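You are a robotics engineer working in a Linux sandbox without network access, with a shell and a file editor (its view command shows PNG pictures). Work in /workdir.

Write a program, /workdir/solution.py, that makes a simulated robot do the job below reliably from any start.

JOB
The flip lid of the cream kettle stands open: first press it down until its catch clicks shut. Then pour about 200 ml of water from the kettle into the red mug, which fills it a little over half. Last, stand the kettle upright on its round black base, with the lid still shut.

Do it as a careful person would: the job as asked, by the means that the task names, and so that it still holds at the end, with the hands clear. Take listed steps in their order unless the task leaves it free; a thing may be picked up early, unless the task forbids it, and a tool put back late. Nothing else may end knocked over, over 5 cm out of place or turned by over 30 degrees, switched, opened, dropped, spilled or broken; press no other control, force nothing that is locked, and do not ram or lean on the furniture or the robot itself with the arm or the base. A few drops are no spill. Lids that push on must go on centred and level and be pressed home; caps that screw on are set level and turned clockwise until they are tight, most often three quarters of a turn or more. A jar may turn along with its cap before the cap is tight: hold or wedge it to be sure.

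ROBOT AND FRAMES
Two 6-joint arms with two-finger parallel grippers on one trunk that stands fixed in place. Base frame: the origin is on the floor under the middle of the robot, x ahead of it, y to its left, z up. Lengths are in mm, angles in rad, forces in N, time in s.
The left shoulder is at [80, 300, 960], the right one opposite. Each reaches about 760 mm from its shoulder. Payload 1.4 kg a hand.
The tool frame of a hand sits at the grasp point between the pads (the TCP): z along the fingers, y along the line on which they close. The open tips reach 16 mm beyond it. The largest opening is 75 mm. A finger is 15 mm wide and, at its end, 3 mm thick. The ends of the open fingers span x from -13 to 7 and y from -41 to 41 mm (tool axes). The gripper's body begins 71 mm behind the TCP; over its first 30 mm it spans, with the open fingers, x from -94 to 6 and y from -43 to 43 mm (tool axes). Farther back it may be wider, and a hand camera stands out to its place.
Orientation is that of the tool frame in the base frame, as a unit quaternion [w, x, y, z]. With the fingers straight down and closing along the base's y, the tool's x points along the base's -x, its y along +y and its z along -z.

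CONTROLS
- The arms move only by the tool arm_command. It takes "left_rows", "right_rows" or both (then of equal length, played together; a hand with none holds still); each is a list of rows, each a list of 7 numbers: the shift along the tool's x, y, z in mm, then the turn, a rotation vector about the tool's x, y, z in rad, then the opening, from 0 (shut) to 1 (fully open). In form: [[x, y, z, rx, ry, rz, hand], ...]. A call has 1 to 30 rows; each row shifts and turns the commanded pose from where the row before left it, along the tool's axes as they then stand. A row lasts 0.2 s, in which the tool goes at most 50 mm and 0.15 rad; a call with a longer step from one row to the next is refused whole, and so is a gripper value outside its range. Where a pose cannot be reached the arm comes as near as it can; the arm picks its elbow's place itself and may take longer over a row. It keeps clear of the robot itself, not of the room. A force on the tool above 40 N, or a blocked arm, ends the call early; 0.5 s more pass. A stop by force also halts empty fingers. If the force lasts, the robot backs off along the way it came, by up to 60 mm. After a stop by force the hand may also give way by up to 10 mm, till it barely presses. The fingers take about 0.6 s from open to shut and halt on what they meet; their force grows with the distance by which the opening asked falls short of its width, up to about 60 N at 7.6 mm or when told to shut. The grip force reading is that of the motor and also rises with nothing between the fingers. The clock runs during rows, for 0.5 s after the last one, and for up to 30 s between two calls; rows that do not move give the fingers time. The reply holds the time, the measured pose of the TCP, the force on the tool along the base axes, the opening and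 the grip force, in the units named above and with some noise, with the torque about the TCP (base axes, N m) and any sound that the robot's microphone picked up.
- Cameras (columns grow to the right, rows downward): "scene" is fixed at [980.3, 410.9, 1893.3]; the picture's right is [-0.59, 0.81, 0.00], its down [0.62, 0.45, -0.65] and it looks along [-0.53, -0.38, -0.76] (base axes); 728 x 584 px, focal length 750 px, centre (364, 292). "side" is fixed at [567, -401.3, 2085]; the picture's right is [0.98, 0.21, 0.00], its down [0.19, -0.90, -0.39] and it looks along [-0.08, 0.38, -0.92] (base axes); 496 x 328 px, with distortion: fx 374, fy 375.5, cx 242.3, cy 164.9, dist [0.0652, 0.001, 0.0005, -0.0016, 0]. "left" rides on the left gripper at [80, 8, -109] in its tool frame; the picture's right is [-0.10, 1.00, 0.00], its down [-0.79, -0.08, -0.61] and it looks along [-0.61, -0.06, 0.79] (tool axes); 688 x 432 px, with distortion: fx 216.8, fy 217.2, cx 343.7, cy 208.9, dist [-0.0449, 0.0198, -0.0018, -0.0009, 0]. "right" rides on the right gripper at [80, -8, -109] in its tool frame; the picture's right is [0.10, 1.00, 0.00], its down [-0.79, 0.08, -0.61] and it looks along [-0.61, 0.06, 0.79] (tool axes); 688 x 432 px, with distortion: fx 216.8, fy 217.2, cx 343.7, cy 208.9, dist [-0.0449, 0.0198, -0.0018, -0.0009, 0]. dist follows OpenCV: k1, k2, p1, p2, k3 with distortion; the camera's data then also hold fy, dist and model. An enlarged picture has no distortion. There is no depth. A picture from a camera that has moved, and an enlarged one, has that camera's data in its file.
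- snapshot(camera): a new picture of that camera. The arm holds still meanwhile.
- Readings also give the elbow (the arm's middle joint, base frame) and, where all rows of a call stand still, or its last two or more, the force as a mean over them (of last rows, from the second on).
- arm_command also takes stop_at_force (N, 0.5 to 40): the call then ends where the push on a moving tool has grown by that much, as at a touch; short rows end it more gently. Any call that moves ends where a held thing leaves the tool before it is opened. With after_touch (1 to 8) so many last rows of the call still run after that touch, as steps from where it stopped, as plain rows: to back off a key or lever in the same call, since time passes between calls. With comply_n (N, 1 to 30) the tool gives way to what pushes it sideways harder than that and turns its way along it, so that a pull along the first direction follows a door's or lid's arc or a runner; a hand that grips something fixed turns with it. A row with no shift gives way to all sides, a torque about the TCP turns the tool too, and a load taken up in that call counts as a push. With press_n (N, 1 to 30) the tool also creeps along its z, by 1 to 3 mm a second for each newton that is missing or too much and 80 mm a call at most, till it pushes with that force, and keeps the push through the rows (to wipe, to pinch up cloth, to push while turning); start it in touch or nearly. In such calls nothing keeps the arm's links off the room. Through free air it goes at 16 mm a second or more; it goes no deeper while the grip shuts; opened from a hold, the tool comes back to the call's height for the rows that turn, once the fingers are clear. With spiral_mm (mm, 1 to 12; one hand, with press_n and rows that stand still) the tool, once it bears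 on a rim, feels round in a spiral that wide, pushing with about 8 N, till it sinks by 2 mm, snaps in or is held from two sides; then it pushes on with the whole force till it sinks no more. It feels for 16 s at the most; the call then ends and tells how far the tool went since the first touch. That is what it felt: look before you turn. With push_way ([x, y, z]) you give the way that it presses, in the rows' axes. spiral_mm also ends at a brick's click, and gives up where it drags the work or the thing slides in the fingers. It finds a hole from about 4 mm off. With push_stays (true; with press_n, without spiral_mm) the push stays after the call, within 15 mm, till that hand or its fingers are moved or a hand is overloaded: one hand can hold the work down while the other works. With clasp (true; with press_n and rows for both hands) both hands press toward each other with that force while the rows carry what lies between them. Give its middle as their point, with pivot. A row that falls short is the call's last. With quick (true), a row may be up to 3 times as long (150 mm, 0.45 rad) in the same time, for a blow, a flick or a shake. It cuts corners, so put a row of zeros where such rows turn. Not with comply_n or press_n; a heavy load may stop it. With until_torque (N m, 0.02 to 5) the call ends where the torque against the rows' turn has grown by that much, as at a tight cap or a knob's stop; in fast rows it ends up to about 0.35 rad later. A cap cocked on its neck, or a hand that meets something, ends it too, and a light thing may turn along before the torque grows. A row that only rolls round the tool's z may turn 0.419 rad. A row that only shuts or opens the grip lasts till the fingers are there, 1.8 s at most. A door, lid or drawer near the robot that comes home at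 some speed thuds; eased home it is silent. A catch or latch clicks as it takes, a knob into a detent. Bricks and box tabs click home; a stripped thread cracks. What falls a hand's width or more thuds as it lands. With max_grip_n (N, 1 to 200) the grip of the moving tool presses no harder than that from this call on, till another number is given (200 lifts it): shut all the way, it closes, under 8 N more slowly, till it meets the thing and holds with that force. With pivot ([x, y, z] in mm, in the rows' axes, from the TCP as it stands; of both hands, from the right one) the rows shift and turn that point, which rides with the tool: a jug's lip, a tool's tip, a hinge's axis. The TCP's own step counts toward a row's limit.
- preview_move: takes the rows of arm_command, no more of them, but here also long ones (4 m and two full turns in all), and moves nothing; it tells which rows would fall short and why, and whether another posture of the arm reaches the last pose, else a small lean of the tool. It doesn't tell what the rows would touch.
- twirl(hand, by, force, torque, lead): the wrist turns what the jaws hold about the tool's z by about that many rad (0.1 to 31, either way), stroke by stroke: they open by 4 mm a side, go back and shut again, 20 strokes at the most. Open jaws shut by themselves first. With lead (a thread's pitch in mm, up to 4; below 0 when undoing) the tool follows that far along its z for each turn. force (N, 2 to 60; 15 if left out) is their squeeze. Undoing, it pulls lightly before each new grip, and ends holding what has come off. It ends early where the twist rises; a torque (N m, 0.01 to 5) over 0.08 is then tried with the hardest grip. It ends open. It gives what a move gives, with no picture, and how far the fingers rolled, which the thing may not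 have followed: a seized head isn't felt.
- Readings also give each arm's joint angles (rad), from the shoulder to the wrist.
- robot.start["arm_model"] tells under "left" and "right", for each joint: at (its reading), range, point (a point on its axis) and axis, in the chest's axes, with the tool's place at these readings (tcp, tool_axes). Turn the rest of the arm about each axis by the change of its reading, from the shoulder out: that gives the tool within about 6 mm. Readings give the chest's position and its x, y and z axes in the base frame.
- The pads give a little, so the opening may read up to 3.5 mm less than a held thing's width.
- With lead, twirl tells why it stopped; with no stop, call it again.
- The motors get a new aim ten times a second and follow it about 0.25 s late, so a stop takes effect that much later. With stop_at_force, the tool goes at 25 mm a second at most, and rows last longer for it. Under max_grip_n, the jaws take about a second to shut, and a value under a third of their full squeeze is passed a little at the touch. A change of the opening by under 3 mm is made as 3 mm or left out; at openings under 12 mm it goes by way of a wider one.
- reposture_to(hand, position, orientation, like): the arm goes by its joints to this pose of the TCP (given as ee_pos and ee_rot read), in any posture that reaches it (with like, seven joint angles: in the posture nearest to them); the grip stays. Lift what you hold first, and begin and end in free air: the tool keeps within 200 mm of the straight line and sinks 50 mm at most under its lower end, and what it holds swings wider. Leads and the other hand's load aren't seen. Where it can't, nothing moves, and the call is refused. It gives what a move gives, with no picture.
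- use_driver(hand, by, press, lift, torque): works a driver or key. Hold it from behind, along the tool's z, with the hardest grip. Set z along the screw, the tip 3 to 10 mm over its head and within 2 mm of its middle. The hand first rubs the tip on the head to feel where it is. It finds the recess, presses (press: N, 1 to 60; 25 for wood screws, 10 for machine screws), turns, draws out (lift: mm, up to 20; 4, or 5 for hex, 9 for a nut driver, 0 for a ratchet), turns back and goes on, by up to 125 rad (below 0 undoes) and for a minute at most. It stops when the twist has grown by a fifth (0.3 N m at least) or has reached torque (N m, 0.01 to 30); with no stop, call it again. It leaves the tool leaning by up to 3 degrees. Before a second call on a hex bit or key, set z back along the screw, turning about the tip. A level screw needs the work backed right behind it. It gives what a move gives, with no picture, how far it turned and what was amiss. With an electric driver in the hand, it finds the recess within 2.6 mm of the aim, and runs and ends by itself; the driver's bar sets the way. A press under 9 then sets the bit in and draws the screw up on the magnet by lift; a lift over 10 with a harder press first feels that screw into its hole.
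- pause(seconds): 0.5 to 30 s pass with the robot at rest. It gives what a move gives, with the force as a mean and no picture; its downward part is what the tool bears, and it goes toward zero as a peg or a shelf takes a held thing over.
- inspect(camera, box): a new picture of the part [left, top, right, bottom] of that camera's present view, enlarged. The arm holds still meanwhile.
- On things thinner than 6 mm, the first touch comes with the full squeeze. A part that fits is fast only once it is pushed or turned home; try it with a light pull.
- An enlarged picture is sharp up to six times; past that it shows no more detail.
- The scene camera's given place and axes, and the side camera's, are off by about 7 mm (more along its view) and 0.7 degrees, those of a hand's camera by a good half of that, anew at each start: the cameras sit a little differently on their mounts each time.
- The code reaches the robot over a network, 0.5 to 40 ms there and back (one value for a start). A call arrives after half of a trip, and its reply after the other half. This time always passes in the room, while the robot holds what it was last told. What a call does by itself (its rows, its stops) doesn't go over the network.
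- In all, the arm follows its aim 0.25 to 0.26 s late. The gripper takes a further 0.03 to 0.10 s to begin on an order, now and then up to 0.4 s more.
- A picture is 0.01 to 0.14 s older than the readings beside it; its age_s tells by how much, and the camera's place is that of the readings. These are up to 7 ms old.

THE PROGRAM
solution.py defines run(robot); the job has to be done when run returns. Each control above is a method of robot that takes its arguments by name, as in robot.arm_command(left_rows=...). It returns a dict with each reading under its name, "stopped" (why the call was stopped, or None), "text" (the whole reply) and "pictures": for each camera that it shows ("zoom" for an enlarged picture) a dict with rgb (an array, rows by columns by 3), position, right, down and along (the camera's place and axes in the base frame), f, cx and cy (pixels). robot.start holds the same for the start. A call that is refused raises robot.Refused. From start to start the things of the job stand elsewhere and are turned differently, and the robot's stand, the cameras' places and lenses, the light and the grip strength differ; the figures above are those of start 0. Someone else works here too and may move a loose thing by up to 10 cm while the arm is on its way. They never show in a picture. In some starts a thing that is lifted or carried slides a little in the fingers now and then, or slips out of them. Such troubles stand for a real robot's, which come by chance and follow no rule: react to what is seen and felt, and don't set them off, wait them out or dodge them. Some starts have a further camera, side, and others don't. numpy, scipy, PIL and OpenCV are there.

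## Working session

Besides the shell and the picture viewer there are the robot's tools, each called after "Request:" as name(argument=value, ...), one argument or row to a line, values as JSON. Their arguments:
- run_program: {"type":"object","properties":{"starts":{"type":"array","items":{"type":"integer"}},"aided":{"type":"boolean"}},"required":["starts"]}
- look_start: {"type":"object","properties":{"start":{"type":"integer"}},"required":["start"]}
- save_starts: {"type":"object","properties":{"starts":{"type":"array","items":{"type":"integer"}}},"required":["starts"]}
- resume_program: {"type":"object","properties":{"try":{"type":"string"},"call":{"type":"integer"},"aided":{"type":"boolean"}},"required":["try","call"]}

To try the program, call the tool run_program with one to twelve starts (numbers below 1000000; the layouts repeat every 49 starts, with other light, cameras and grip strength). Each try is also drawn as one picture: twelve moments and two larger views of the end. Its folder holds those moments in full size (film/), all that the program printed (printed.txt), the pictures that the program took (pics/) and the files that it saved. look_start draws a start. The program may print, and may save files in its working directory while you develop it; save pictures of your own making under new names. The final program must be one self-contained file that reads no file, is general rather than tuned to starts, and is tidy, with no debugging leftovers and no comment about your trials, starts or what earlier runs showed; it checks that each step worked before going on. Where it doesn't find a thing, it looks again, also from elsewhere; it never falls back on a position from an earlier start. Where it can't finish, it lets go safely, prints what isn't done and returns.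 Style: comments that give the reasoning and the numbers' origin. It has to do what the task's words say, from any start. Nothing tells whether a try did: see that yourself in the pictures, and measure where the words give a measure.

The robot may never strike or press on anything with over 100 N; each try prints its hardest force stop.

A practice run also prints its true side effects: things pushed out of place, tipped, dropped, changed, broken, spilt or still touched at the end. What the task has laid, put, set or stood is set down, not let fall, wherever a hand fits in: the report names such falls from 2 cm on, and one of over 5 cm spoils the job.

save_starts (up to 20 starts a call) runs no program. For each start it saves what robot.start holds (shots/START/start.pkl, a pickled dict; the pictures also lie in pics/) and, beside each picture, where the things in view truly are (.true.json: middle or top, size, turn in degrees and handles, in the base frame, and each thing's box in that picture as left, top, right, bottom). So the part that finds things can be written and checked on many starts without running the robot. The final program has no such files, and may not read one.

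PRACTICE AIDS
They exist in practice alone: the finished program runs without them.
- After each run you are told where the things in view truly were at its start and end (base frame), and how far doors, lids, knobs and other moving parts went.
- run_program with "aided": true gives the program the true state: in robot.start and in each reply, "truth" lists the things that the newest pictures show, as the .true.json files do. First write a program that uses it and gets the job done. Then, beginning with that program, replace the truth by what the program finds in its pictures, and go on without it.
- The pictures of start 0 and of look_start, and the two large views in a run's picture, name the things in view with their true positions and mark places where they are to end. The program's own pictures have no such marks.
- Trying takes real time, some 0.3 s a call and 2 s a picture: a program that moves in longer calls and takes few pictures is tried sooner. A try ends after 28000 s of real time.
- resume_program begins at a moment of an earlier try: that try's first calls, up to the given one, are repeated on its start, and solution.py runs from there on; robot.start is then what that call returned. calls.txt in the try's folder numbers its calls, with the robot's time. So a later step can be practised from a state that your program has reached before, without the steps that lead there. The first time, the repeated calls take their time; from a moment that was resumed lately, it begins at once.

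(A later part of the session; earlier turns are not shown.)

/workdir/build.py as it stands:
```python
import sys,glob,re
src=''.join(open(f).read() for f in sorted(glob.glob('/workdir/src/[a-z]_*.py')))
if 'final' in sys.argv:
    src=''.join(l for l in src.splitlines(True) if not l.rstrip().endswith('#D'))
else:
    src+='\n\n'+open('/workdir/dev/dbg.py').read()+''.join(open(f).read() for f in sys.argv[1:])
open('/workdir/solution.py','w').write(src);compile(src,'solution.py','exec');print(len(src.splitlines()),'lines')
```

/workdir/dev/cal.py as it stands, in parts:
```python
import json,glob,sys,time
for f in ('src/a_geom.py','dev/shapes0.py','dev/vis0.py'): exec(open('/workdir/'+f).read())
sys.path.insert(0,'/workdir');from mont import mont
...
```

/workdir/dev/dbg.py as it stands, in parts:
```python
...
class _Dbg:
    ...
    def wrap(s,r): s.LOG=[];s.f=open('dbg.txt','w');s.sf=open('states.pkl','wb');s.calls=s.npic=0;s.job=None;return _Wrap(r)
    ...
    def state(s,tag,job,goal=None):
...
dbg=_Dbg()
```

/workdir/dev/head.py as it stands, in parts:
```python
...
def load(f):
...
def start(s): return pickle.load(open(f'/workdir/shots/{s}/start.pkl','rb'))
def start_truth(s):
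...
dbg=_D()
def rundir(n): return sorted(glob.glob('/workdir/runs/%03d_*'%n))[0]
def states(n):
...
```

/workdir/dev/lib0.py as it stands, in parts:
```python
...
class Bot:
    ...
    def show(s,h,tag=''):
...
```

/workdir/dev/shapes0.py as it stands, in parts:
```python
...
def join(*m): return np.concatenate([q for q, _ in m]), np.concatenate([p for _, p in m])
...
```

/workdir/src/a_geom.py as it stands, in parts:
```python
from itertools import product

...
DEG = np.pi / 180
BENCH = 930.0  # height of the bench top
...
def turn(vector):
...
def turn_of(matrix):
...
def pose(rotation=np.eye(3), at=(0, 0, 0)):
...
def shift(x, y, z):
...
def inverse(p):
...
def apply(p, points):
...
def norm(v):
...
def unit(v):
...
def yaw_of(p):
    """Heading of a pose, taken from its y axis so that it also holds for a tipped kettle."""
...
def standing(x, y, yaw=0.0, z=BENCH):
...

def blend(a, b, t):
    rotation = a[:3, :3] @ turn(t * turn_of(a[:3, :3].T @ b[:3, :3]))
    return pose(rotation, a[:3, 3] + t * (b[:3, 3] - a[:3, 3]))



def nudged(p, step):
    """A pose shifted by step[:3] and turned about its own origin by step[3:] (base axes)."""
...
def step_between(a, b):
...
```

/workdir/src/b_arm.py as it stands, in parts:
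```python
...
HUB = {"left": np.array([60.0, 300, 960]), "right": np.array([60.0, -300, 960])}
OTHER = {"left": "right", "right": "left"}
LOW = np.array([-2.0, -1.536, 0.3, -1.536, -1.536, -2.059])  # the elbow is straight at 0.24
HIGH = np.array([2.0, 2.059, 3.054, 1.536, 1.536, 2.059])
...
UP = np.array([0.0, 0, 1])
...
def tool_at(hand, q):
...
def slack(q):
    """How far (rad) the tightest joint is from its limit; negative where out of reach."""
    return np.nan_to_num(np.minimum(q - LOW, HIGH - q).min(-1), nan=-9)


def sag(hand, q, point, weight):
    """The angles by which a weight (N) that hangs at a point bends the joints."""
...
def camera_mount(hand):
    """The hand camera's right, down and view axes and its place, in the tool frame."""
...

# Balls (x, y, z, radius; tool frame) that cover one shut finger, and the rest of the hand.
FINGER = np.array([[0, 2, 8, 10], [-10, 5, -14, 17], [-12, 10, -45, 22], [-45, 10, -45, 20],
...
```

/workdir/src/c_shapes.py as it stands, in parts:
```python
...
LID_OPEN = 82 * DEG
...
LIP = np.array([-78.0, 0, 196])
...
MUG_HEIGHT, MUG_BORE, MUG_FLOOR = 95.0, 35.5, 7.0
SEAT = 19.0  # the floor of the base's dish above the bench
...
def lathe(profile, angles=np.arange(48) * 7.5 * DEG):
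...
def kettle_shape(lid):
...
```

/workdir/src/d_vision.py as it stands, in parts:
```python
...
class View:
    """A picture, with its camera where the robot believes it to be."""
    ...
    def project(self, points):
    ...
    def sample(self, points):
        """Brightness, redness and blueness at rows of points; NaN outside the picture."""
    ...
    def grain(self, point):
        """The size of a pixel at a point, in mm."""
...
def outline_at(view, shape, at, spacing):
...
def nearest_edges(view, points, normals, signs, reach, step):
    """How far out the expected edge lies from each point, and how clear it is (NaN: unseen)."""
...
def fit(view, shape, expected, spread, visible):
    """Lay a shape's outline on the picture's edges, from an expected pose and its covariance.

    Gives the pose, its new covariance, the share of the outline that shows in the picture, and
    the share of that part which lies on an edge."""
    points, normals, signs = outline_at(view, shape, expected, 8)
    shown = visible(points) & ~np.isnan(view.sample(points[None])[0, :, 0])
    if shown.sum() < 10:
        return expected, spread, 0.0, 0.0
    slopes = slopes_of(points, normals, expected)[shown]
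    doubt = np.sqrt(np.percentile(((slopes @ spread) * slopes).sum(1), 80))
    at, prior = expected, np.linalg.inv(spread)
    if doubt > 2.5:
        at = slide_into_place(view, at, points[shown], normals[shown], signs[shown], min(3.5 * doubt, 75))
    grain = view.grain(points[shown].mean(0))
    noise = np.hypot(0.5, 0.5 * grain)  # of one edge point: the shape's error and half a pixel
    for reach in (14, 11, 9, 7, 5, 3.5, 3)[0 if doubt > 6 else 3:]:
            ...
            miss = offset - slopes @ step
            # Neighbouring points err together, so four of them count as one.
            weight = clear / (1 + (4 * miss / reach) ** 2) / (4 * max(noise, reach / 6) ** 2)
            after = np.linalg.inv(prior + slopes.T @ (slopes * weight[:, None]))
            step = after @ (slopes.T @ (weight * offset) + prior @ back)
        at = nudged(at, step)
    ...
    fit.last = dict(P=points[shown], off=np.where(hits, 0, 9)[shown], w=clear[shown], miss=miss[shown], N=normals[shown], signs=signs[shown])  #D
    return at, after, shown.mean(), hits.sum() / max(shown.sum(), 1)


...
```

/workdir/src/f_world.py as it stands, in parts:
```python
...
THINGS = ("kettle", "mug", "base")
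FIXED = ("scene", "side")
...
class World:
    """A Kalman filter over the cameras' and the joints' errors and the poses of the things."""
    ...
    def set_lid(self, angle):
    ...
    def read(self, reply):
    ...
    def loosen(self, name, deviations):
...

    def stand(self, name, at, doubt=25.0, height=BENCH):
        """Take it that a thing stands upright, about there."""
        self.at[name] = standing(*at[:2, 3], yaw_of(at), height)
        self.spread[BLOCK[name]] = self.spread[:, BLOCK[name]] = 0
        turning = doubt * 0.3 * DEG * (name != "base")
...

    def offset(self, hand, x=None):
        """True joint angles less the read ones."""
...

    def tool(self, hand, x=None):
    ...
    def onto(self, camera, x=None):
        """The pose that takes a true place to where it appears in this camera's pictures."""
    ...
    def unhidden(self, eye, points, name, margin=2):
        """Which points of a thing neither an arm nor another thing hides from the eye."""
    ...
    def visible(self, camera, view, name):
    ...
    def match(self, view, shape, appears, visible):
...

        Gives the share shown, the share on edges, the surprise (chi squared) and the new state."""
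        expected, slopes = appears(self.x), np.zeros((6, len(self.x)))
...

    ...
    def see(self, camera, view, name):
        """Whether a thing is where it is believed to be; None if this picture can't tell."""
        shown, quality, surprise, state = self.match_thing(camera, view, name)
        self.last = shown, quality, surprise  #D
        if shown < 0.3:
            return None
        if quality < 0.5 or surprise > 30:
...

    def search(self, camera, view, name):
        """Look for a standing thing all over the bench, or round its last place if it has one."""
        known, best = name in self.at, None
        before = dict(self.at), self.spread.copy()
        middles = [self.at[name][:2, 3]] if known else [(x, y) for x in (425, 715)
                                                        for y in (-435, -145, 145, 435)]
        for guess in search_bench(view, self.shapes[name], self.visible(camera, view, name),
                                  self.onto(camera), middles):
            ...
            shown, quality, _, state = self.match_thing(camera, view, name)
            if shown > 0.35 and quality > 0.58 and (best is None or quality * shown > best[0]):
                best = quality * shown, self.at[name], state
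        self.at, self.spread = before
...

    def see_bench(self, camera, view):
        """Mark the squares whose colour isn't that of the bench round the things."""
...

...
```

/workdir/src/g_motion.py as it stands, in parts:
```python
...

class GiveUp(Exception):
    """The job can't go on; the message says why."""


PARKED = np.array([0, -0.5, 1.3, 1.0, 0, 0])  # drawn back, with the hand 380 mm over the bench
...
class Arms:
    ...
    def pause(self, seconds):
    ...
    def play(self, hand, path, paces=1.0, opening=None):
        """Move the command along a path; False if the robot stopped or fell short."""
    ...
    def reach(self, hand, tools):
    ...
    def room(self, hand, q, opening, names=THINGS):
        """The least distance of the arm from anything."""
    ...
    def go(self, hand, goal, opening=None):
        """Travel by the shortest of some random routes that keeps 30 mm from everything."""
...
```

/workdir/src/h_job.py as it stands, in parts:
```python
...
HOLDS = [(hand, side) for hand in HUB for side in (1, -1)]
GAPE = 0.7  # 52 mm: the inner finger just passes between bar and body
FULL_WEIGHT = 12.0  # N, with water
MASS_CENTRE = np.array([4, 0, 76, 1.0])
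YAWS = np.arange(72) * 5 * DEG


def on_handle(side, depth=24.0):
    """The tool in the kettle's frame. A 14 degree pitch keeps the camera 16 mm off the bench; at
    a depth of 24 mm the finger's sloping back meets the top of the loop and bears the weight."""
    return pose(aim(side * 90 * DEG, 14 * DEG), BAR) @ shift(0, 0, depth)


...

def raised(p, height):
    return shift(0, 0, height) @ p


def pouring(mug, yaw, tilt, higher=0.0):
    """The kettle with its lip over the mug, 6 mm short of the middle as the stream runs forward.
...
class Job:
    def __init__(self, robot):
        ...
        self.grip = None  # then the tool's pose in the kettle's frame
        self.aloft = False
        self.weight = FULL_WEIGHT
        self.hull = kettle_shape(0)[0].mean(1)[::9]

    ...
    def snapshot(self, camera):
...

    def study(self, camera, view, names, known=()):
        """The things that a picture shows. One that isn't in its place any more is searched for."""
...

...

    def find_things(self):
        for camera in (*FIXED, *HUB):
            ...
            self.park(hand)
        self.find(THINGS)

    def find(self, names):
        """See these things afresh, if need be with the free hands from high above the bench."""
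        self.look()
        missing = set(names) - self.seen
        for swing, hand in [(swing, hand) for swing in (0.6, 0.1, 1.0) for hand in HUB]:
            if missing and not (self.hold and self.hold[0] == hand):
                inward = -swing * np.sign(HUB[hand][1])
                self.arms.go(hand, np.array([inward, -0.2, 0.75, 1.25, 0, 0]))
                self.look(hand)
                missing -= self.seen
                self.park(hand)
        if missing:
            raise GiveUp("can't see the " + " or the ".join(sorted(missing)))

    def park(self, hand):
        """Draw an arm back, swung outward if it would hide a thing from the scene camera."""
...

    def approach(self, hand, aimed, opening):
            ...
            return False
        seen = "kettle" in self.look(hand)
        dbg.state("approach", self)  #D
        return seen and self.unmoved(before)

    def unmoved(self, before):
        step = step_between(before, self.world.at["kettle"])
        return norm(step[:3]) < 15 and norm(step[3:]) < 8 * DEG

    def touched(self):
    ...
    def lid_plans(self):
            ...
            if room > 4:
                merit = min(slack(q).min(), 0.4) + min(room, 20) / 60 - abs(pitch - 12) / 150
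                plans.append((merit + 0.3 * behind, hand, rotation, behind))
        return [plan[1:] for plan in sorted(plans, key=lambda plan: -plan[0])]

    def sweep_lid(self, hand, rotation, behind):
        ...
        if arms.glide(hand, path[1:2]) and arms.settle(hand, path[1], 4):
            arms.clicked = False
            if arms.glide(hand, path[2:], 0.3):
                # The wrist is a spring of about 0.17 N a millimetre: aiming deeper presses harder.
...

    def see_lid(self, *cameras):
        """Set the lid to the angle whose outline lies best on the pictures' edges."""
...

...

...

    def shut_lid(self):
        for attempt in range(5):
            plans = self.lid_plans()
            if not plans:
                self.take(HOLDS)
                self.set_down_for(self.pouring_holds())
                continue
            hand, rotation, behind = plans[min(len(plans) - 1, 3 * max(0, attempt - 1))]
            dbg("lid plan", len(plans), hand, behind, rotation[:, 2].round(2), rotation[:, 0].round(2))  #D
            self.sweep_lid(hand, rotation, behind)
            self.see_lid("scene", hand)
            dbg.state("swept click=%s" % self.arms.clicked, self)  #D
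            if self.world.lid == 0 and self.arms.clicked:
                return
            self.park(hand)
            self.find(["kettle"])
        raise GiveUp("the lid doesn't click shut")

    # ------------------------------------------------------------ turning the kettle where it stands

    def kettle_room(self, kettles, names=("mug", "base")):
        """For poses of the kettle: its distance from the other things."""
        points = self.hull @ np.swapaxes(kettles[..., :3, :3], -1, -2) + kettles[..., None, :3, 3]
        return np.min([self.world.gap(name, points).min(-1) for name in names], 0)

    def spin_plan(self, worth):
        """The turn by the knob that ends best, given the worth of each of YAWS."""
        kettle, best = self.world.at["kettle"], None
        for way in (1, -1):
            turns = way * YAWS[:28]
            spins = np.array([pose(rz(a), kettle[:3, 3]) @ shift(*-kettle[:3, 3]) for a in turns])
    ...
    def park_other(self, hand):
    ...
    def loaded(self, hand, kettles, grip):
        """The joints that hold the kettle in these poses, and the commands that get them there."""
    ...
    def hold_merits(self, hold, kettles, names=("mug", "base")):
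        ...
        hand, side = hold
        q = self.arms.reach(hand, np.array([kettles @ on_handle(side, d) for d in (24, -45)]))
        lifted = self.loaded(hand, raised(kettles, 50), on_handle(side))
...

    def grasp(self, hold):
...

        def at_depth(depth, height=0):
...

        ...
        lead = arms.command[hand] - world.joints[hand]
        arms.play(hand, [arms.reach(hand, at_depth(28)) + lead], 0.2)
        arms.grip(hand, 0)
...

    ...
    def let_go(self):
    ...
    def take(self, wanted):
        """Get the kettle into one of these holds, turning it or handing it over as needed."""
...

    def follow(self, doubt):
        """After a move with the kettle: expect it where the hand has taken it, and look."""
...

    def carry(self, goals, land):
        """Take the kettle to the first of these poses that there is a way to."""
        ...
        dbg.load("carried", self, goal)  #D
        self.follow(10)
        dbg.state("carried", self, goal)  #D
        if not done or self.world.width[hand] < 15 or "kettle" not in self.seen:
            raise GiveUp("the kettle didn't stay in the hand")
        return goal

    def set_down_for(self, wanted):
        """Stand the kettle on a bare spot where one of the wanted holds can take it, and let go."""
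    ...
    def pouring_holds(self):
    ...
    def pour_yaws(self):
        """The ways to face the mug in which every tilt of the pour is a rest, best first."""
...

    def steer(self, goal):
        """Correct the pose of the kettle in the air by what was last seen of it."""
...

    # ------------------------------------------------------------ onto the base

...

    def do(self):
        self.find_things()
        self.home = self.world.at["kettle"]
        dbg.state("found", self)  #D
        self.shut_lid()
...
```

View /workdir/v/a.png

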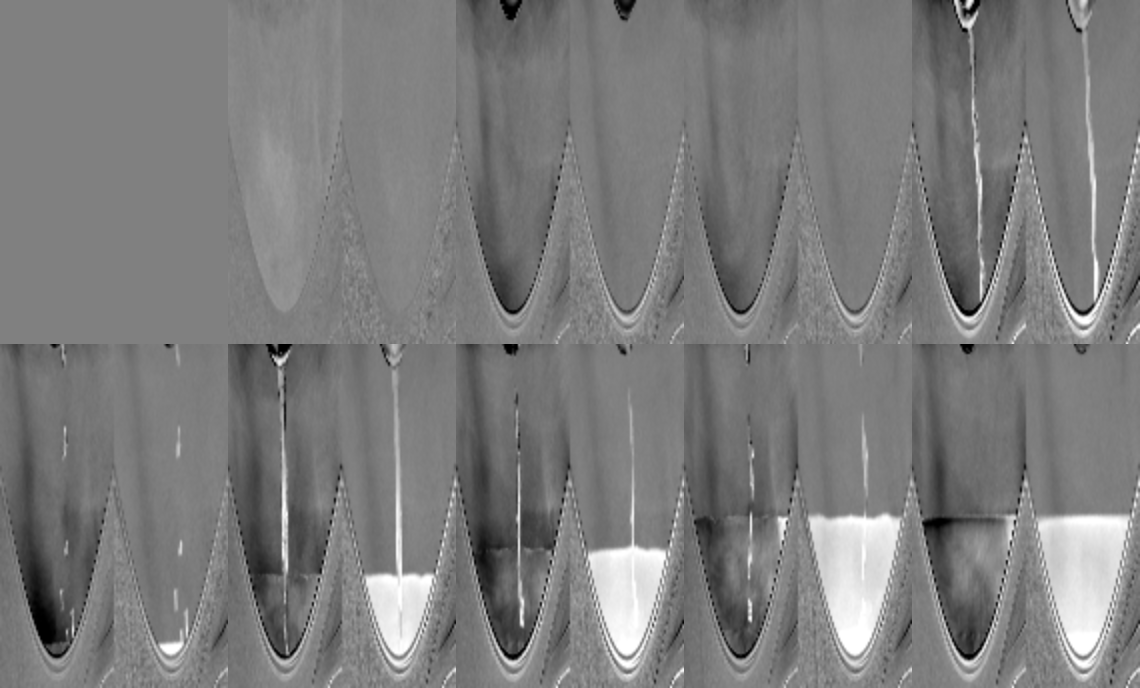

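```bash
cd /workdir; python - <<'E'
p='src/f_world.py';s=open(p).read()
s=s.replace("""        if shown < 0.3:
            return None""","""        if shown.sum() < 45:  # under 180 mm of outline
            return None""")
s=s.replace("self.last = shown, quality, surprise  #D","self.last = shown.sum(), quality, surprise  #D")
s=s.replace("""            if shown > 0.35 and quality > 0.58 and (best is None or quality * shown > best[0]):
                best = quality * shown, self.at[name], state""","""            merit = quality * shown.mean()
            if shown.mean() > 0.35 and quality > 0.58 and (best is None or merit > best[0]):
                best = merit, self.at[name], state""")
s=s.replace("Gives the share shown, the share on edges, the surprise (chi squared) and the new state.","Gives what fit() tells of the outline, the surprise (chi squared) and the new state.")
open(p,'w').write(s)
p='src/d_vision.py';s=open(p).read()
s=s.replace("""    Gives the pose, its new covariance, the share of the outline that shows in the picture, and
    the share of that part which lies on an edge.""","""    Gives the pose, its new covariance, which points of the outline (4 mm apart) show in the
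    picture, and the share of those that lie on an edge.""")
s=s.replace("return expected, spread, 0.0, 0.0","return expected, spread, shown, 0.0").replace("return at, after, shown.mean(), hits","return at, after, shown, hits")
s+='''

# ---------------------------------------------------------------- the water in the mug

DEPTHS = np.arange(4, 80, 0.5)  # over the mug's floor
ML_PER_MM = np.pi * MUG_BORE ** 2 / 1000


def far_wall(mug, eye):
    """Rows of points, one for each of DEPTHS, on the inner wall that faces the eye, and which of
    them show through the mug's mouth."""
    eye = apply(inverse(mug), eye)
    wall = lathe([(MUG_BORE, MUG_FLOOR + depth) for depth in DEPTHS],
                 np.arctan2(-eye[1], -eye[0]) + np.linspace(-60, 60, 25) * DEG)
    mouth = wall + (eye - wall) * (MUG_HEIGHT - wall[..., 2:]) / (eye[2] - wall[..., 2:])
    return apply(mug, wall), norm(mouth[..., :2]) < MUG_BORE - 2


def water_in(view, wall, shown):
    """The water in ml; 0 where its edge doesn't show.

    The water is bluer than the mug's inside. A median along the wall leaves out the stream."""
    blue = np.ma.masked_invalid(np.where(shown, view.sample(wall)[..., 2], np.nan))
    fall = blue[:-6] - blue[6:]
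    step = np.ma.median(fall, axis=1).filled(0) * (fall.count(1) >= 4)
    water_in.step = step  #D
    if step.max() < 0.06:
        return 0.0
    near = (np.abs(np.arange(len(step)) - step.argmax()) < 6) & (step > step.max() / 2)
    return ML_PER_MM * DEPTHS[3:-3][near].mean()
'''
open(p,'w').write(s)
E
cat > t.py <<'E'
exec(open('/workdir/dev/head.py').read())
for s in range(39):
    st=start(s);tr=start_truth(s)
    class R: start=st
    j=Job(R);w=j.world
    for n in THINGS: w.at[n]=tr[n]
    w.set_lid(0);j.hold=('right',1);j.grip=on_handle(1);j.weight=12.5
    import io,contextlib
    with contextlib.redirect_stdout(io.StringIO()): ys=j.pour_yaws()
    yaw=ys[0];mug=w.at['mug'];w.joints['left']=PARKED
    Ks=np.array([pouring(mug,yaw,t*DEG,h) for t,h in((65,25),(76,0),(86,0))]);q,c=j.loaded('right',Ks,j.grip)
    o=[]
    for cam in FIXED:
        eye=w.place[cam][:3,3];wall,sh=far_wall(mug,eye);ok=sh.copy()
        for K,qq in zip(Ks[1:],q[1:]):
            w.at['kettle']=K;w.joints['right']=qq
            ok&=w.unhidden(eye,wall.reshape(-1,3),'mug',4).reshape(sh.shape)
        d=eye-mug[:3,3]-[0,0,95]
        o.append('%s el %2.0f %s'%(cam,np.arcsin(d[2]/norm(d))/DEG,ok.sum(1)[[42,62,82,102]]))
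    # free hand
    w.at['kettle']=Ks[1];w.joints['right']=q[1]
    rng=np.random.default_rng(0);t0=time.time()
    Q=rng.uniform([-1.4,-.5,.35,-1.4,-1.4,-1.95],[0,1.4,2,1.4,1.4,1.95],(60000,6))
    C=tool_at('left',Q)@camera_mount('left');d=mug[:3,3]+[0,0,80]-C[:,:3,3];loc=np.einsum('kij,ki->kj',C[:,:3,:3],d)
    el=np.arcsin(-unit(d)[:,2])/DEG
    ok=(el>36)&(el<65)&(abs(loc[:,0])<1.0*loc[:,2])&(abs(loc[:,1]+.3*loc[:,2])<.4*loc[:,2])&(norm(d)<650)
    Q,C,el,d=Q[ok],C[ok],el[ok],d[ok];room=j.arms.room('left',Q,0) if len(Q) else np.zeros(0);ok=room>50
    best=[]
    for i in np.flatnonzero(ok)[np.argsort(norm(d[ok]))][:25]:
        w.joints['left']=Q[i];w.width['left']=0;wall,sh=far_wall(mug,C[i,:3,3]);wall=wall[82];v=w.unhidden(C[i,:3,3],wall,'mug',4)&sh[82];best.append((v.sum(),round(el[i]),round(norm(d[i]))))
    print(s,mug[:2,3].round(),round(yaw/DEG),'bend',(abs(c-q).max(1)/DEG).round(1),*o,'hand',len(Q),ok.sum(),max(best) if best else None)
E
python t.py 2>&1 | sed 's/np.int64//g'
```

```text
0 [ 513. -267.] 224 bend [7.6 5.4 4.4] scene el 47 [13 19 21 25] side el 82 [1 1 0 0] hand 348 264 ((25), 50, 365)
1 [ 614. -317.] 216 bend [7.3 5.3 4.4] scene el 65 [25 25 24 16] side el 78 [0 0 0 0] hand 120 95 ((23), 47, 437)
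2 [ 476. -280.] 222 bend [7.3 5.  4.4] scene el 52 [19 21 25 25] side el 83 [1 1 0 0] hand 362 284 ((25), 49, 311)
3 [ 424. -193.] 238 bend [7.9 5.5 4.4] scene el 53 [0 0 0 0] side el 75 [3 3 2 2] hand 658 486 ((25), 54, 272)
4 [ 567. -235.] 226 bend [7.5 5.4 4.4] scene el 52 [19 21 25 25] side el 85 [3 4 4 5] hand 303 227 ((25), 56, 384)
5 [ 512. -418.] 204 bend [7.4 5.2 4.4] scene el 45 [11 17 21 25] side el 73 [0 0 0 0] hand 77 57 ((19), 41, 559)
6 [ 541. -354.] 212 bend [7.3 5.2 4.4] scene el 63 [25 25 16 12] side el 80 [0 0 0 0] hand 139 107 ((23), 44, 393)
7 [ 522. -261.] 224 bend [7.5 5.3 4.4] scene el 57 [21 23 25 25] side el 86 [4 5 6 8] hand 352 265 ((23), 46, 362)
8 [ 402. -291.] 224 bend [8.  5.4 4.4] scene el 60 [0 0 0 0] side el 81 [4 4 3 3] hand 459 363 ((25), 48, 352)
9 [ 538. -261.] 224 bend [7.6 5.4 4.4] scene el 58 [23 25 25 25] side el 82 [0 0 0 0] hand 317 235 ((25), 53, 399)
10 [ 500. -294.] 220 bend [7.4 5.2 4.4] scene el 41 [ 3 13 19 23] side el 76 [4 4 3 2] hand 295 230 ((23), 47, 394)
11 [ 596. -280.] 220 bend [7.3 5.3 4.4] scene el 54 [21 23 25 25] side el 76 [2 2 3 3] hand 201 152 ((25), 51, 411)
12 [ 583. -317.] 216 bend [7.3 5.2 4.4] scene el 56 [0 0 0 0] side el 63 [0 0 0 0] hand 153 116 ((23), 47, 435)
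13 [ 557. -239.] 226 bend [7.6 5.4 4.4] scene el 62 [0 0 0 0] side el 68 [0 0 0 1] hand 310 233 ((25), 56, 386)
14 [ 552. -240.] 226 bend [7.5 5.4 4.4] scene el 49 [17 21 23 25] side el 80 [2 2 3 6] hand 318 239 ((25), 56, 386)
15 [ 594. -171.] 232 bend [7.5 5.5 4.4] scene el 40 [ 0 11 17 23] side el 62 [25 21 15 12] hand 385 270 ((25), 53, 309)
16 [ 409. -252.] 230 bend [7.9 5.4 4.4] scene el 63 [16 14 13 12] side el 72 [6 5 4 3] hand 549 435 ((25), 48, 259)
17 [ 539. -290.] 220 bend [7.4 5.3 4.4] scene el 38 [ 0  9 17 21] side el 59 [23 21 17 13] hand 236 181 ((25), 52, 351)
18 [ 416. -233.] 232 bend [7.7 5.2 4.4] scene el 56 [21 25 25 25] side el 68 [25 14  9  7] hand 587 453 ((25), 48, 296)
19 [ 438. -200.] 236 bend [7.8 5.4 4.4] scene el 56 [21 25 25 17] side el 78 [4 5 4 3] hand 623 470 ((25), 52, 278)
20 [ 459. -252.] 228 bend [7.9 5.5 4.4] scene el 48 [15 19 23 25] side el 79 [1 1 1 0] hand 452 355 ((25), 52, 356)
21 [ 459. -320.] 218 bend [7.7 5.4 4.4] scene el 46 [13 17 21 25] side el 70 [11 11 10  7] hand 287 239 ((25), 50, 382)
22 [ 535. -261.] 224 bend [7.5 5.4 4.4] scene el 59 [23 25 25 25] side el 83 [3 3 4 6] hand 327 242 ((25), 53, 399)
23 [ 555. -355.] 212 bend [7.4 5.2 4.4] scene el 62 [0 0 0 0] side el 69 [11 11 11 12] hand 117 89 ((23), 45, 392)
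24 [ 520. -318.] 216 bend [7.2 5.  4.4] scene el 60 [0 0 0 0] side el 81 [1 0 0 0] hand 207 162 ((25), 48, 372)
25 [ 581. -262.] 222 bend [7.3 5.2 4.4] scene el 65 [8 9 9 9] side el 70 [10  6  5  4] hand 232 175 ((25), 53, 399)
26 [ 544. -355.] 212 bend [7.4 5.2 4.4] scene el 53 [19 23 25 25] side el 68 [13 12  9  6] hand 134 103 ((21), 45, 497)
27 [ 609. -291.] 218 bend [7.2 5.1 4.4] scene el 50 [0 0 0 0] side el 76 [3 2 2 2] hand 158 122 ((25), 49, 420)
28 [ 623. -301.] 218 bend [7.5 5.4 4.4] scene el 49 [15 19 23 25] side el 72 [0 0 0 0] hand 127 96 ((25), 48, 428)
29 [ 407. -165.] 242 bend [7.6 5.1 4.4] scene el 47 [15 19 23 25] side el 85 [0 2 3 4] hand 737 536 ((25), 59, 255)
30 [ 487. -396.] 208 bend [7.8 5.5 4.4] scene el 76 [5 4 4 3] side el 66 [25 25 16  8] hand 118 88 ((21), 42, 492)
31 [ 391. -329.] 218 bend [8.1 5.4 4.4] scene el 51 [19 21 25 21] side el 84 [6 6 7 7] hand 351 280 ((23), 44, 294)
32 [ 434. -217.] 234 bend [7.9 5.4 4.4] scene el 44 [ 9 15 21 23] side el 85 [5 5 4 4] hand 581 449 ((25), 51, 320)
33 [ 459. -270.] 224 bend [7.4 5.1 4.4] scene el 53 [19 21 25 25] side el 82 [3 3 2 2] hand 416 330 ((25), 52, 301)
34 [ 556. -226.] 226 bend [7.2 5.  4.4] scene el 48 [15 19 23 25] side el 81 [2 2 6 6] hand 333 250 ((25), 53, 339)
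35 [ 432. -251.] 228 bend [7.5 5.1 4.4] scene el 44 [11 17 21 25] side el 80 [0 0 0 0] hand 504 406 ((23), 46, 329)
36 [ 440. -211.] 234 bend [7.7 5.3 4.4] scene el 49 [17 19 23 25] side el 70 [16 14 14 11] hand 594 455 ((25), 52, 316)
37 [ 499. -233.] 228 bend [7.4 5.2 4.4] scene el 52 [19 21 25 25] side el 70 [8 6 5 5] hand 440 330 ((25), 49, 347)
38 [ 542. -430.] 204 bend [7.6 5.4 4.4] scene el 47 [13 19 21 25] side el 76 [4 3 2 2] hand 47 34 ((19), 40, 584)
```

```bash
cd /workdir; python - <<'E'
def sub(p,*pairs):
    s=open(p).read()
    for a,b in pairs:
        assert s.count(a)==1,(p,a,s.count(a))
        s=s.replace(a,b)
    open(p,'w').write(s)
sub('src/a_geom.py',('from itertools import product','from copy import copy\nfrom itertools import product'),
('''def blend(a, b, t):
    rotation = a[:3, :3] @ turn(t * turn_of(a[:3, :3].T @ b[:3, :3]))
    return pose(rotation, a[:3, 3] + t * (b[:3, 3] - a[:3, 3]))



''','''def raised(p, height):
    return shift(0, 0, height) @ p


'''))
sub('src/b_arm.py',('''    """How far (rad) the tightest joint is from its limit; negative where out of reach."""
    return np.nan_to_num(np.minimum(q - LOW, HIGH - q).min(-1), nan=-9)''','''    """How far (rad) the tightest joint is from its limit; negative where out of reach.

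    A nearly straight elbow has little length left to give: 120 mm of that count as 1 rad."""
    spare = 516 * (1 - np.cos((q[..., 2] - 0.24) / 2)) / 120
    return np.nan_to_num(np.minimum(np.minimum(q - LOW, HIGH - q).min(-1), spare), nan=-9)'''))
sub('src/f_world.py',
('''    def stand(self, name, at, doubt=25.0, height=BENCH):
        """Take it that a thing stands upright, about there."""
        self.at[name] = standing(*at[:2, 3], yaw_of(at), height)
''','''    def stand(self, name, at, doubt=25.0):
        """Take it that a thing stands upright, about there."""
        seated = name == "kettle" and "base" in self.at and norm((at - self.at["base"])[:2, 3]) < 40
        self.at[name] = standing(*at[:2, 3], yaw_of(at), BENCH + SEAT * seated)
'''),
('''    def offset(self, hand, x=None):''','''    def supposing(self, kettle, joints):
        """The world with the kettle and some arms elsewhere."""
        other = copy(self)
        other.at, other.joints = {**self.at, "kettle": kettle}, {**self.joints, **joints}
        return other

    def offset(self, hand, x=None):'''),
('''    def search(self, camera, view, name):
        """Look for a standing thing all over the bench, or round its last place if it has one."""
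        known, best = name in self.at, None
        before = dict(self.at), self.spread.copy()
        middles = [self.at[name][:2, 3]] if known else [(x, y) for x in (425, 715)
                                                        for y in (-435, -145, 145, 435)]
''','''    def search(self, camera, view, name, everywhere):
        """Look for a standing thing round its last place, or all over the bench."""
        before, best = (dict(self.at), self.spread.copy()), None
        middles = list(product((425, 715), (-435, -145, 145, 435)))
        if name in self.at and not everywhere:
            middles = [self.at[name][:2, 3]]
'''),
('''    def see_bench(self, camera, view):''','''    def lid_stands(self, camera, view):
        """Whether the picture has edges where the open lid would stand out above the kettle."""
        at = self.onto(camera) @ self.at["kettle"]
        points, normals, signs = outline_at(view, kettle_shape(LID_OPEN), at, 4)
        high = (apply(inverse(at), points)[:, 2] > 225) & self.visible(camera, view, "kettle")(points)
        _, clear = nearest_edges(view, points, normals, signs, 4, 0.8 * max(view.grain(at[:3, 3]), 1))
        shown = high & ~np.isnan(clear)
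        self.last = shown.sum(), (clear[shown] > 0.6).sum()  #D
        return (clear[shown] > 0.6).sum() > max(0.6 * shown.sum(), 15)

    def see_bench(self, camera, view):'''))
E
cat > t.py <<'E'
exec(open('/workdir/dev/head.py').read())
o=[]
for s in range(39):
    st=start(s);tr=start_truth(s);w=World(st);w.stand('kettle',tr['kettle'],10);v=View(st['pictures']['scene']);w.see('scene',v,'kettle');r=w.lid_stands('scene',v);o.append('%d:%d/%d'%(s,w.last[1],w.last[0]))
print(*o)
L=pickle.load(open('/workdir/runs/021_start0/log.pkl','rb'))
for tag,f in (('let go','137'),('spun','051')):
    e=[e for e in L if e['tag']==tag][0];w=World(start(0));w.set_lid(0);w.joints=e['q'];w.stand('kettle',e['truth']['kettle'],10);v=View(load(f'runs/021_start0/pics/{f}_scene.png'));print(w.see('scene',v,'kettle'),w.lid_stands('scene',v),w.last)
E
python t.py
```

```text
0:42/42 1:50/56 2:54/54 3:49/49 4:40/40 5:31/48 6:52/54 7:45/45 8:52/52 9:51/55 10:51/51 11:41/44 12:41/42 13:54/54 14:49/54 15:49/55 16:50/50 17:47/47 18:48/55 19:52/54 20:37/44 21:50/51 22:55/55 23:42/43 24:52/52 25:32/39 26:47/55 27:51/51 28:41/50 29:54/54 30:43/54 31:52/52 32:51/54 33:54/55 34:53/55 35:55/55 36:53/54 37:46/55 38:53/53
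True False (np.int64(50), np.int64(10))
True False (np.int64(47), np.int64(3))
```

```bash
cd /workdir; cat > dev/sub.py <<'E'
def sub(p,*pairs):
    p='/workdir/'+p;s=open(p).read()
    for a,b in pairs:
        assert s.count(a)==1,(p,a,s.count(a))
        s=s.replace(a,b)
    open(p,'w').write(s)
def between(p,a,b,new):
    """replace from the start of a up to (not including) b"""
    p='/workdir/'+p;s=open(p).read();assert s.count(a)==1,(a,s.count(a));i=s.index(a);j=s.index(b,i+len(a)) if b else len(s)
    open(p,'w').write(s[:i]+new+s[j:])
E
python - <<'E'
from dev.sub import *
H='src/h_job.py'
sub('src/g_motion.py',('''class GiveUp(Exception):
    """The job can't go on; the message says why."""
''','''class Setback(Exception):
    """A step went wrong and has to be begun again; the message says why."""
'''))
sub(H,('''def raised(p, height):
    return shift(0, 0, height) @ p


''',''),
('def on_handle(side, depth=24.0):','def on_handle(side, depth=19.0):'),('a depth of 24 mm','a depth of 19 mm'),
('for d in (24, -45)','for d in (25, -45)'),('at_depth(28)','at_depth(25)'),
('FULL_WEIGHT = 12.0','FULL_WEIGHT = 12.5'),
('''        self.aloft = False
        self.weight''','''        self.aloft = False
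        self.water = 0.0  # ml last seen in the mug
        self.weight'''))
between(H,'    def study(self','    def find_things','''    def study(self, camera, view, names, known=(), everywhere=False):
        """The things that a picture shows. One that isn't in its place any more is searched for."""
        world, seen = self.world, set()
        for name in names:
            found = world.see(camera, view, name) if name in world.at else False
            dbg.see(camera, name, found, world)  #D
            if name not in known and (found is False or everywhere and not found):
                if name == "kettle" and self.hold:
                    world.loosen(name, np.repeat([20, 8 * DEG], 3))
                    found = world.see(camera, view, name)
                else:
                    found = world.search(camera, view, name, everywhere)
                dbg("searched", camera, name, found, world.at[name][:2, 3].round() if found else "") if dbg.calls else 0  #D
            if found:
                seen.add(name)
        return seen

    def look(self, *hands, names=THINGS, everywhere=False):
        """Look with a fixed camera, which tells whether something was moved, and then with the
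        hands named, which tell where they are. Gives the things seen by the last camera."""
        seen = last = set()
        for camera in (*FIXED, *hands):
            if camera in self.world.place and (camera in HUB or seen != set(names)):
                view = self.snapshot(camera)
                last = self.study(camera, view, names, seen, everywhere)
                seen = seen | last
                if camera == "scene" and len(last) == len(THINGS):
                    self.world.see_bench(camera, view)
        if self.hold and "kettle" in seen:
            self.grip = inverse(self.world.at["kettle"]) @ self.world.tool(self.hold[0])
        self.seen = seen
        return last

''')
between(H,'    def find(self','    def park(self','''    def find(self, names):
        """See these things afresh, if need be with the free hands from high above the bench."""
        self.look()
        missing = sorted(set(names) - self.seen)
        for swing, hand in product((0.6, 0.1, 1.0), HUB):
            if missing and not (self.hold and self.hold[0] == hand):
                inward = -swing * np.sign(HUB[hand][1])
                self.arms.go(hand, np.array([inward, -0.2, 0.75, 1.25, 0, 0]))
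                self.look(hand, names=missing, everywhere=True)
                missing = sorted(set(missing) - self.seen)
                self.park(hand)
        if missing:
            raise Setback("can't see the " + " or the ".join(missing))

''')
sub(H,('''        seen = "kettle" in self.look(hand)
        dbg.state("approach", self)  #D
        return seen and self.unmoved(before)

    def unmoved(self, before):
        step = step_between(before, self.world.at["kettle"])
        return norm(step[:3]) < 15 and norm(step[3:]) < 8 * DEG
''','''        seen = self.look(hand)
        dbg.state("approach %s" % sorted(seen), self)  #D
        return seen and "kettle" in self.seen and self.unmoved(before)

    def unmoved(self, before, name="kettle"):
        step = step_between(before, self.world.at[name])
        return norm(step[:3]) < 15 and (norm(step[3:]) < 8 * DEG or name != "kettle")
'''),
('''                merit = min(slack(q).min(), 0.4) + min(room, 20) / 60 - abs(pitch - 12) / 150
                plans.append((merit + 0.3 * behind, hand, rotation, behind))''','''                camera = inverse(self.arms.tool(hand, q[0]) @ camera_mount(hand)) @ kettle
                merit = min(slack(q).min(), 0.4) + min(room, 20) / 60 - abs(pitch - 12) / 150
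                merit += 0.3 * behind + min(in_picture(apply(camera, self.hull)).mean(), 0.4)
                plans.append((merit, hand, rotation, behind))'''),
('''            arms.clicked = False
''',''))
sub('src/b_arm.py',('''# Balls (x, y, z, radius; tool frame)''','''def in_picture(points):
    """For points in a hand camera's frame: whether they lie in the half that the fingers leave."""
    x, y, z = np.moveaxis(points, -1, 0)
    return (np.abs(x) < 1.4 * z) & (y > -0.85 * z) & (y < np.abs(x) - 0.25 * z)


# Balls (x, y, z, radius; tool frame)'''))
between(H,'    def see_lid(self','    # ------------------------------------------------------------ turning','''    def shut_lid(self):
        world, tried = self.world, 0
        while world.lid:
            plans = self.lid_plans()
            if not plans:
                self.take(HOLDS)
                self.set_down_for(self.pouring_holds())
                plans = self.lid_plans()
            if not plans or tried > 3:
                raise Setback("the lid doesn't click shut")
            hand, rotation, behind = plans[min(len(plans) - 1, 3 * tried)]
            dbg("lid plan", len(plans), hand, behind, rotation[:, 2].round(2), rotation[:, 0].round(2))  #D
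            self.sweep_lid(hand, rotation, behind)
            dbg.state("swept click=%s" % self.arms.clicked, self)  #D
            if self.arms.clicked:
                world.set_lid(0.0)
                self.check_lid()
            if world.lid:
                self.park(hand)
                self.find(["kettle"])
            tried += 1

    def check_lid(self):
        view = self.snapshot("scene")
        self.study("scene", view, ["kettle"])
        if self.world.lid_stands("scene", view):
            self.world.set_lid(LID_OPEN)
        dbg("lid edges", *self.world.last)  #D

''')
sub('src/f_world.py',('max(0.6 * shown.sum(), 15)','max(0.55 * shown.sum(), 15)'))
between(H,'    def follow(self','    def carry(self','''    def follow(self, doubt, names=THINGS):
        """After a move with the kettle: expect it where the hand has taken it, and look."""
        world, hand, grip = self.world, self.hold[0], self.grip
        world.at["kettle"] = world.tool(hand) @ inverse(grip)
        world.loosen("kettle", np.repeat([doubt, doubt * 0.3 * DEG], 3))
        world.loosen(hand + " play", np.array([0.2, 1, 1, 1, 0.6, 0.6]) * doubt * 0.08 * DEG)
        self.look(hand, names=names)
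        if world.width[hand] < 15 or "kettle" not in self.seen:
            raise Setback("the kettle has left the hand")
        if norm(step_between(on_handle(self.hold[1]), self.grip)[3:]) > 18 * DEG:
            raise Setback("the kettle has slid in the fingers")

''')
sub(H,('''        self.follow(10)
        dbg.state("carried", self, goal)  #D
        if not done or self.world.width[hand] < 15 or "kettle" not in self.seen:
            raise GiveUp("the kettle didn't stay in the hand")
''','''        self.follow(10)
        dbg.state("carried", self, goal)  #D
        if not done:
            raise Setback("the arm stopped with the kettle")
'''))
between(H,'    def steer(self','    # ------------------------------------------------------------ onto the base','''    def watcher(self, yaw):
        """A camera that will see the water past the kettle: a fixed one, or else the free hand's."""
        world, arms, (hand, _) = self.world, self.arms, self.hold
        free, mug = OTHER[hand], world.at["mug"]
        kettles = np.array([pouring(mug, yaw, tilt * DEG) for tilt in (76, 86)])
        joints = arms.reach(hand, kettles @ self.grip)

        def sight(eye, posture):
            """How many of the wall's 25 columns show at 140 and at 200 ml."""
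            rows = np.searchsorted(DEPTHS * ML_PER_MM, [140, WANTED])
            wall, shown = (part[rows] for part in far_wall(mug, eye))
            for kettle, q in zip(kettles, joints):
                then = world.supposing(kettle, {hand: q, free: posture})
                shown &= then.unhidden(eye, wall.reshape(-1, 3), "mug", 5).reshape(2, -1)
            return shown.sum(1).min()

        for camera in FIXED:
            if camera in world.place and sight(world.place[camera][:3, 3], world.joints[free]) >= 10:
                return camera
        postures = arms.chance.uniform(LOW + 0.15, HIGH - 0.15, (150000, 6))
        postures[:, 0] = np.abs(postures[:, 0]) * -0.75 * np.sign(HUB[free][1])
        postures = postures[postures[:, 1:3].sum(1) < 2.8]
        cameras = arms.tool(free, postures) @ camera_mount(free)
        toward = apply(mug, 80 * UP) - cameras[:, :3, 3]
        steep = np.arcsin(-unit(toward)[:, 2]) / DEG
        local = np.einsum("kij,ki->kj", cameras[:, :3, :3], toward)
        good = np.flatnonzero((np.abs(steep - 48) < 12) & in_picture(local + [0, 70, 0])
                              & in_picture(local - [0, 70, 70]) & (norm(toward) < 650))
        good = good[arms.room(free, postures[good], 1) > 60]
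        nearest = good[np.argsort(norm(toward[good]) + 60 * norm(postures[good, 4:]))[:30]]
        sights = [min(sight(cameras[i, :3, 3], postures[i]), 18) for i in nearest]
        dbg("vantage", len(good), max(sights), norm(toward[nearest[np.argmax(sights)]]).round())  #D
        if max(sights, default=0) < 8 or not arms.go(free, postures[nearest[np.argmax(sights)]]):
            raise Setback("no camera can see into the mug")
        return free

    def mug_view(self, camera):
        """An enlarged picture of the mug."""
        whole = View(self.robot.start["pictures"][camera])
        if camera in HUB:
            at = tool_at(camera, self.world.joints[camera]) @ self.world.place[camera]
            whole.eye, whole.axes = at[:3, 3], at[:3, :3].T
        middle = apply(self.world.onto(camera) @ self.world.at["mug"], 60 * UP)
        box = whole.project(middle) + np.array([[-85], [85]]) / whole.grain(middle)
        box = np.clip(box, [[0], [20]], whole.size - [[20], [0]]).astype(int)
        return View(self.robot.inspect(camera=camera, box=box.ravel().tolist())["pictures"]["zoom"])

    def gauge(self, camera):
        """The water in the mug, in ml; None if the mug isn't in its place."""
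        world, view = self.world, self.mug_view(camera)
        if not world.see(camera, view, "mug"):
            dbg("no mug", camera, world.last)  #D
            return None
        wall, shown = far_wall(world.onto(camera) @ world.at["mug"], view.eye)
        shown[::8] &= world.visible(camera, view, "mug")(wall[::8].reshape(-1, 3)).reshape(-1, 25)
        return water_in(view, wall, shown & np.repeat(shown[::8], 8, 0))

    def tip(self, yaw, tilt, bias, pace):
        hand = self.hold[0]
        goal = shift(*bias) @ pouring(self.world.at["mug"], yaw, tilt)
        command = self.loaded(hand, goal, self.grip)[1]
        if np.isnan(command).any() or not self.arms.play(hand, [np.clip(command, LOW, HIGH)], pace):
            raise Setback("the arm stopped with the kettle over the mug")

    def dose(self, yaw, camera):
        """Tip the kettle a little farther whenever the flow dies down, till the mug holds enough.

        Each degree lets out about 23 ml, and takes some seconds over it."""
        world, tilt, bias = self.world, 66 * DEG, np.zeros(3)
        water = self.gauge(camera)
        # By 84 degrees even a low filling shows in the mug, and by 90 the kettle is empty.
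        while water is not None and water < WANTED - 6 and tilt < (91 if water else 84) * DEG:
            tilt += np.clip((WANTED - water) / 35, 0.8, 2) * DEG
            self.tip(yaw, tilt, bias, 0.15)
            readings = [water]
            for wait in range(16 if water or tilt > 73 * DEG else 2):
                self.arms.pause(0.5)
                water = self.gauge(camera)
                if water is None:
                    break
                readings.append(water)
                self.water = max(self.water, water)
                # It takes about as long to stop the flow as from one reading to the next.
                coming = min(water - readings[-2], 20) if readings[-2] else 0
                if water + coming > WANTED - 6:
                    return self.tip(yaw, 66 * DEG, bias, 0.6)
                if wait >= 2 and water - readings[-3] < 4 and (water or wait >= 3):
                    break
            self.follow(3, ["kettle"])
            miss = apply(pouring(world.at["mug"], yaw, tilt), LIP) - apply(world.at["kettle"], LIP)
            bias = np.clip(bias + 0.5 * miss, -25, 25)
            dbg.state("pour %.1f %s" % (tilt / DEG, np.round(readings[1:]).astype(int)), self)  #D
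        self.tip(yaw, 66 * DEG, bias, 0.6)

    def pour(self):
        world = self.world
        self.take(self.pouring_holds())
        for _ in range(5):
            self.park_other(self.hold[0])
            self.find(["mug"])
            mug = world.at["mug"]
            goals = [pouring(mug, yaw, 65 * DEG, 25) for yaw in self.pour_yaws()]
            yaw = yaw_of(self.carry(goals, False))
            if not self.unmoved(mug, "mug"):
                continue
            camera = self.watcher(yaw)
            if "mug" not in self.look(*{camera} & set(HUB)) or not self.unmoved(mug, "mug"):
                continue
            for _ in range(2):
                self.dose(yaw, camera)
                self.arms.pause(1)
                self.follow(5)
                self.water = self.gauge(camera) or self.water
                dbg.state("poured %s %.0f" % (camera, self.water), self)  #D
                if self.water > WANTED - 20:
                    self.weight = FULL_WEIGHT - self.water / 100
                    return self.park_other(self.hold[0])
        raise Setback(f"the mug holds only about {self.water:.0f} ml")

''')
sub(H,('YAWS = np.arange','WANTED = 200.0  # ml\nYAWS = np.arange'))
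between(H,'    def do(self',None,'''    def finish(self):
        for hand in HUB:
            self.park(hand)
        self.find(["kettle"])
        self.check_lid()
        dbg.state("end", self)  #D

    def recover(self):
        """Get the kettle standing and the hands clear, whatever has happened."""
        if self.hold:
            hand = self.hold[0]
            self.arms.pause(0.5)
            if self.aloft and self.world.width[hand] > 15:
                self.set_down_for(HOLDS)
            else:
                self.let_go()
        self.aloft = False
        for hand in HUB:
            self.park(hand)


def run(robot):
    robot = dbg.wrap(robot)  #D
    job = Job(robot)
    dbg.job = job  #D
    steps = [("finding the things", job.find_things), ("shutting the lid", job.shut_lid),
             ("pouring", job.pour), ("standing the kettle on its base", job.put_on_base),
             ("the last check", job.finish)]
    setbacks = 0
    while steps and setbacks < 3:
        try:
            if setbacks:
                job.recover()
            while steps:
                steps[0][1]()
                steps.pop(0)
        except Setback as reason:
            print(f"Trouble with {steps[0][0]}: {reason}")
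            dbg("SETBACK", reason)  #D
            setbacks += 1
    if steps:
        print("Not done:", ", ".join(name for name, _ in steps))
''')
sub(H,('''        self.home = self.world.at["kettle"]
''','')) if 'self.home = ' in open(H).read() else 0
sub(H,('''        self.find(THINGS)
''','''        self.find(THINGS)
        self.home = self.world.at["kettle"]
        dbg.state("found", self)  #D
'''))
s=open(H).read().replace('GiveUp','Setback');open(H,'w').write(s)
E
python build.py; cat > show.py <<'E'
import sys,glob,re
# show.py RUN [pattern]  : compact dbg
for n in sys.argv[1].split(','):
    d=sorted(glob.glob('/workdir/runs/%03d_*'%int(n)))[0];print('==',d[14:])
    for l in open(d+'/dbg.txt'):
        l=re.sub(r'np\.\w+\(([^)]*)\)',r'\1',l.rstrip());l=re.sub(r'\s+',' ',l).replace('[ ','[').replace(' ]',']').replace('. ',' ').replace('.]',']')
        if len(sys.argv)>2 and not re.search(sys.argv[2],l): continue
        if len(sys.argv)>3: l=re.sub(sys.argv[3],'',l)
        print(l)
E
```

```text
1631 lines
```

Request:
run_program(
  starts=[0,3],
  aided=true,
)

```text
start 0: the program ran to its end; ended at 196 s after 204 calls; force stops 0; side effects: none; picture: runs/022_start0/film.png
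truly, at the start (base frame, mm): kettle lid middle [574.0, 40.0, 1186.0], turned to 81.8 degrees (shut 0.0, open 82.0); kettle middle [596.0, 41.0, 1028.0], turned -178.0 degrees; mug middle [531.0, -262.0, 977.0], turned 15.0 degrees; kettle base middle [539.0, 298.0, 941.0], turned 163.0 degrees; kettle switch middle [568.0, 137.0, 952.0], turned to 0.0 degrees (shut 0.0, open 14.0); assembly bench third drawer middle [556.0, 300.0, 762.0], slid to 0.0 (shut 0.0, open 379.0); bench sponge middle [650.0, -350.0, 945.0]
truly, at the end (base frame, mm): kettle lid middle [536.0, 296.0, 1145.0], turned to -0.0 degrees (shut 0.0, open 82.0); kettle middle [545.0, 270.0, 1044.0], turned -70.0 degrees; mug middle [531.0, -262.0, 977.0], turned 15.0 degrees; kettle base middle [539.0, 298.0, 941.0], turned 163.0 degrees
truly, parts that move: kettle lid turns from 0 (shut) to 82 (open) degrees: 81.8 at the start, -0 to 81.8 on the way, -0 at the end; kettle switch turns from 0 (shut) to 14 (open) degrees: 0 at the start, 0 to 0 on the way, 0 at the end; assembly bench third drawer slides from 0 (shut) to 379 (open) mm: 0 at the start, 0 to 0 on the way, 0 at the end; drilling jig clamp turns from 0 (shut) to 90 (open) degrees: -0 at the start, -0 to -0 on the way, -0 at the end; drilling jig wing screw turns from 0 (shut) to 1440 (open) degrees: 0 at the start, 0 to 0 on the way, 0 at the end; fuse tester test button slides from 0 (shut) to 5 (open) mm: -0 at the start, -0 to -0 on the way, -0 at the end; assembly bench fourth drawer slides from 0 (shut) to 379 (open) mm: 0 at the start, 0 to 0 on the way, 0 at the end; flange jig left bolt turns from 0 (shut) to 720 (open) degrees: 0 at the start, 0 to 0 on the way, 0 at the end

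start 3: the program ran to its end; ended at 394 s after 528 calls; force stops 0; side effects: none; picture: runs/022_start3/film.png
truly, at the start (base frame, mm): kettle lid middle [655.0, -59.0, 1186.0], turned to 81.8 degrees (shut 0.0, open 82.0); kettle middle [633.0, -61.0, 1028.0], turned 5.0 degrees; mug middle [426.0, -212.0, 977.0], turned -83.0 degrees; kettle base middle [585.0, 187.0, 942.0], turned 48.0 degrees; battery pack middle [542.0, 594.0, 966.0], turned 138.0 degrees; assembly bench third drawer middle [556.0, 200.0, 762.0], slid to 0.0 (shut 0.0, open 379.0); cordless drill pack right latch middle [575.0, 571.0, 1000.0], turned to -0.0 degrees (shut 0.0, open 8.0); bench sponge middle [650.0, -450.0, 945.0]; assembly bench fourth drawer middle [556.0, -400.0, 762.0], slid to 0.0 (shut 0.0, open 379.0)
truly, at the end (base frame, mm): kettle lid middle [583.0, 182.0, 1146.0], turned to -0.0 degrees (shut 0.0, open 82.0); kettle middle [571.0, 158.0, 1044.0], turned -116.0 degrees; mug middle [427.0, -211.0, 977.0], turned -82.0 degrees; kettle base middle [585.0, 187.0, 942.0], turned 48.0 degrees; kettle switch middle [474.0, 180.0, 968.0], turned to 0.0 degrees (shut 0.0, open 14.0)
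truly, parts that move: kettle lid turns from 0 (shut) to 82 (open) degrees: 81.8 at the start, -0 to 81.8 on the way, -0 at the end; assembly bench third drawer slides from 0 (shut) to 379 (open) mm: 0 at the start, 0 to 0 on the way, 0 at the end; cordless drill pack right latch turns from 0 (shut) to 8 (open) degrees: -0 at the start, -0 to -0 on the way, -0 at the end; assembly bench fourth drawer slides from 0 (shut) to 379 (open) mm: 0 at the start, 0 to 0 on the way, 0 at the end; kettle switch turns from 0 (shut) to 14 (open) degrees: 0 at the start, 0 to 0 on the way, 0 at the end; drilling jig clamp turns from 0 (shut) to 90 (open) degrees: -0 at the start, -0 to -0 on the way, -0 at the end; drilling jig wing screw turns from 0 (shut) to 1440 (open) degrees: 0 at the start, 0 to 0 on the way, 0 at the end; fuse tester test button slides from 0 (shut) to 5 (open) mm: -0 at the start, -0 to -0 on the way, -0 at the end
Trouble with pouring: can't get hold of the kettle's handle
```

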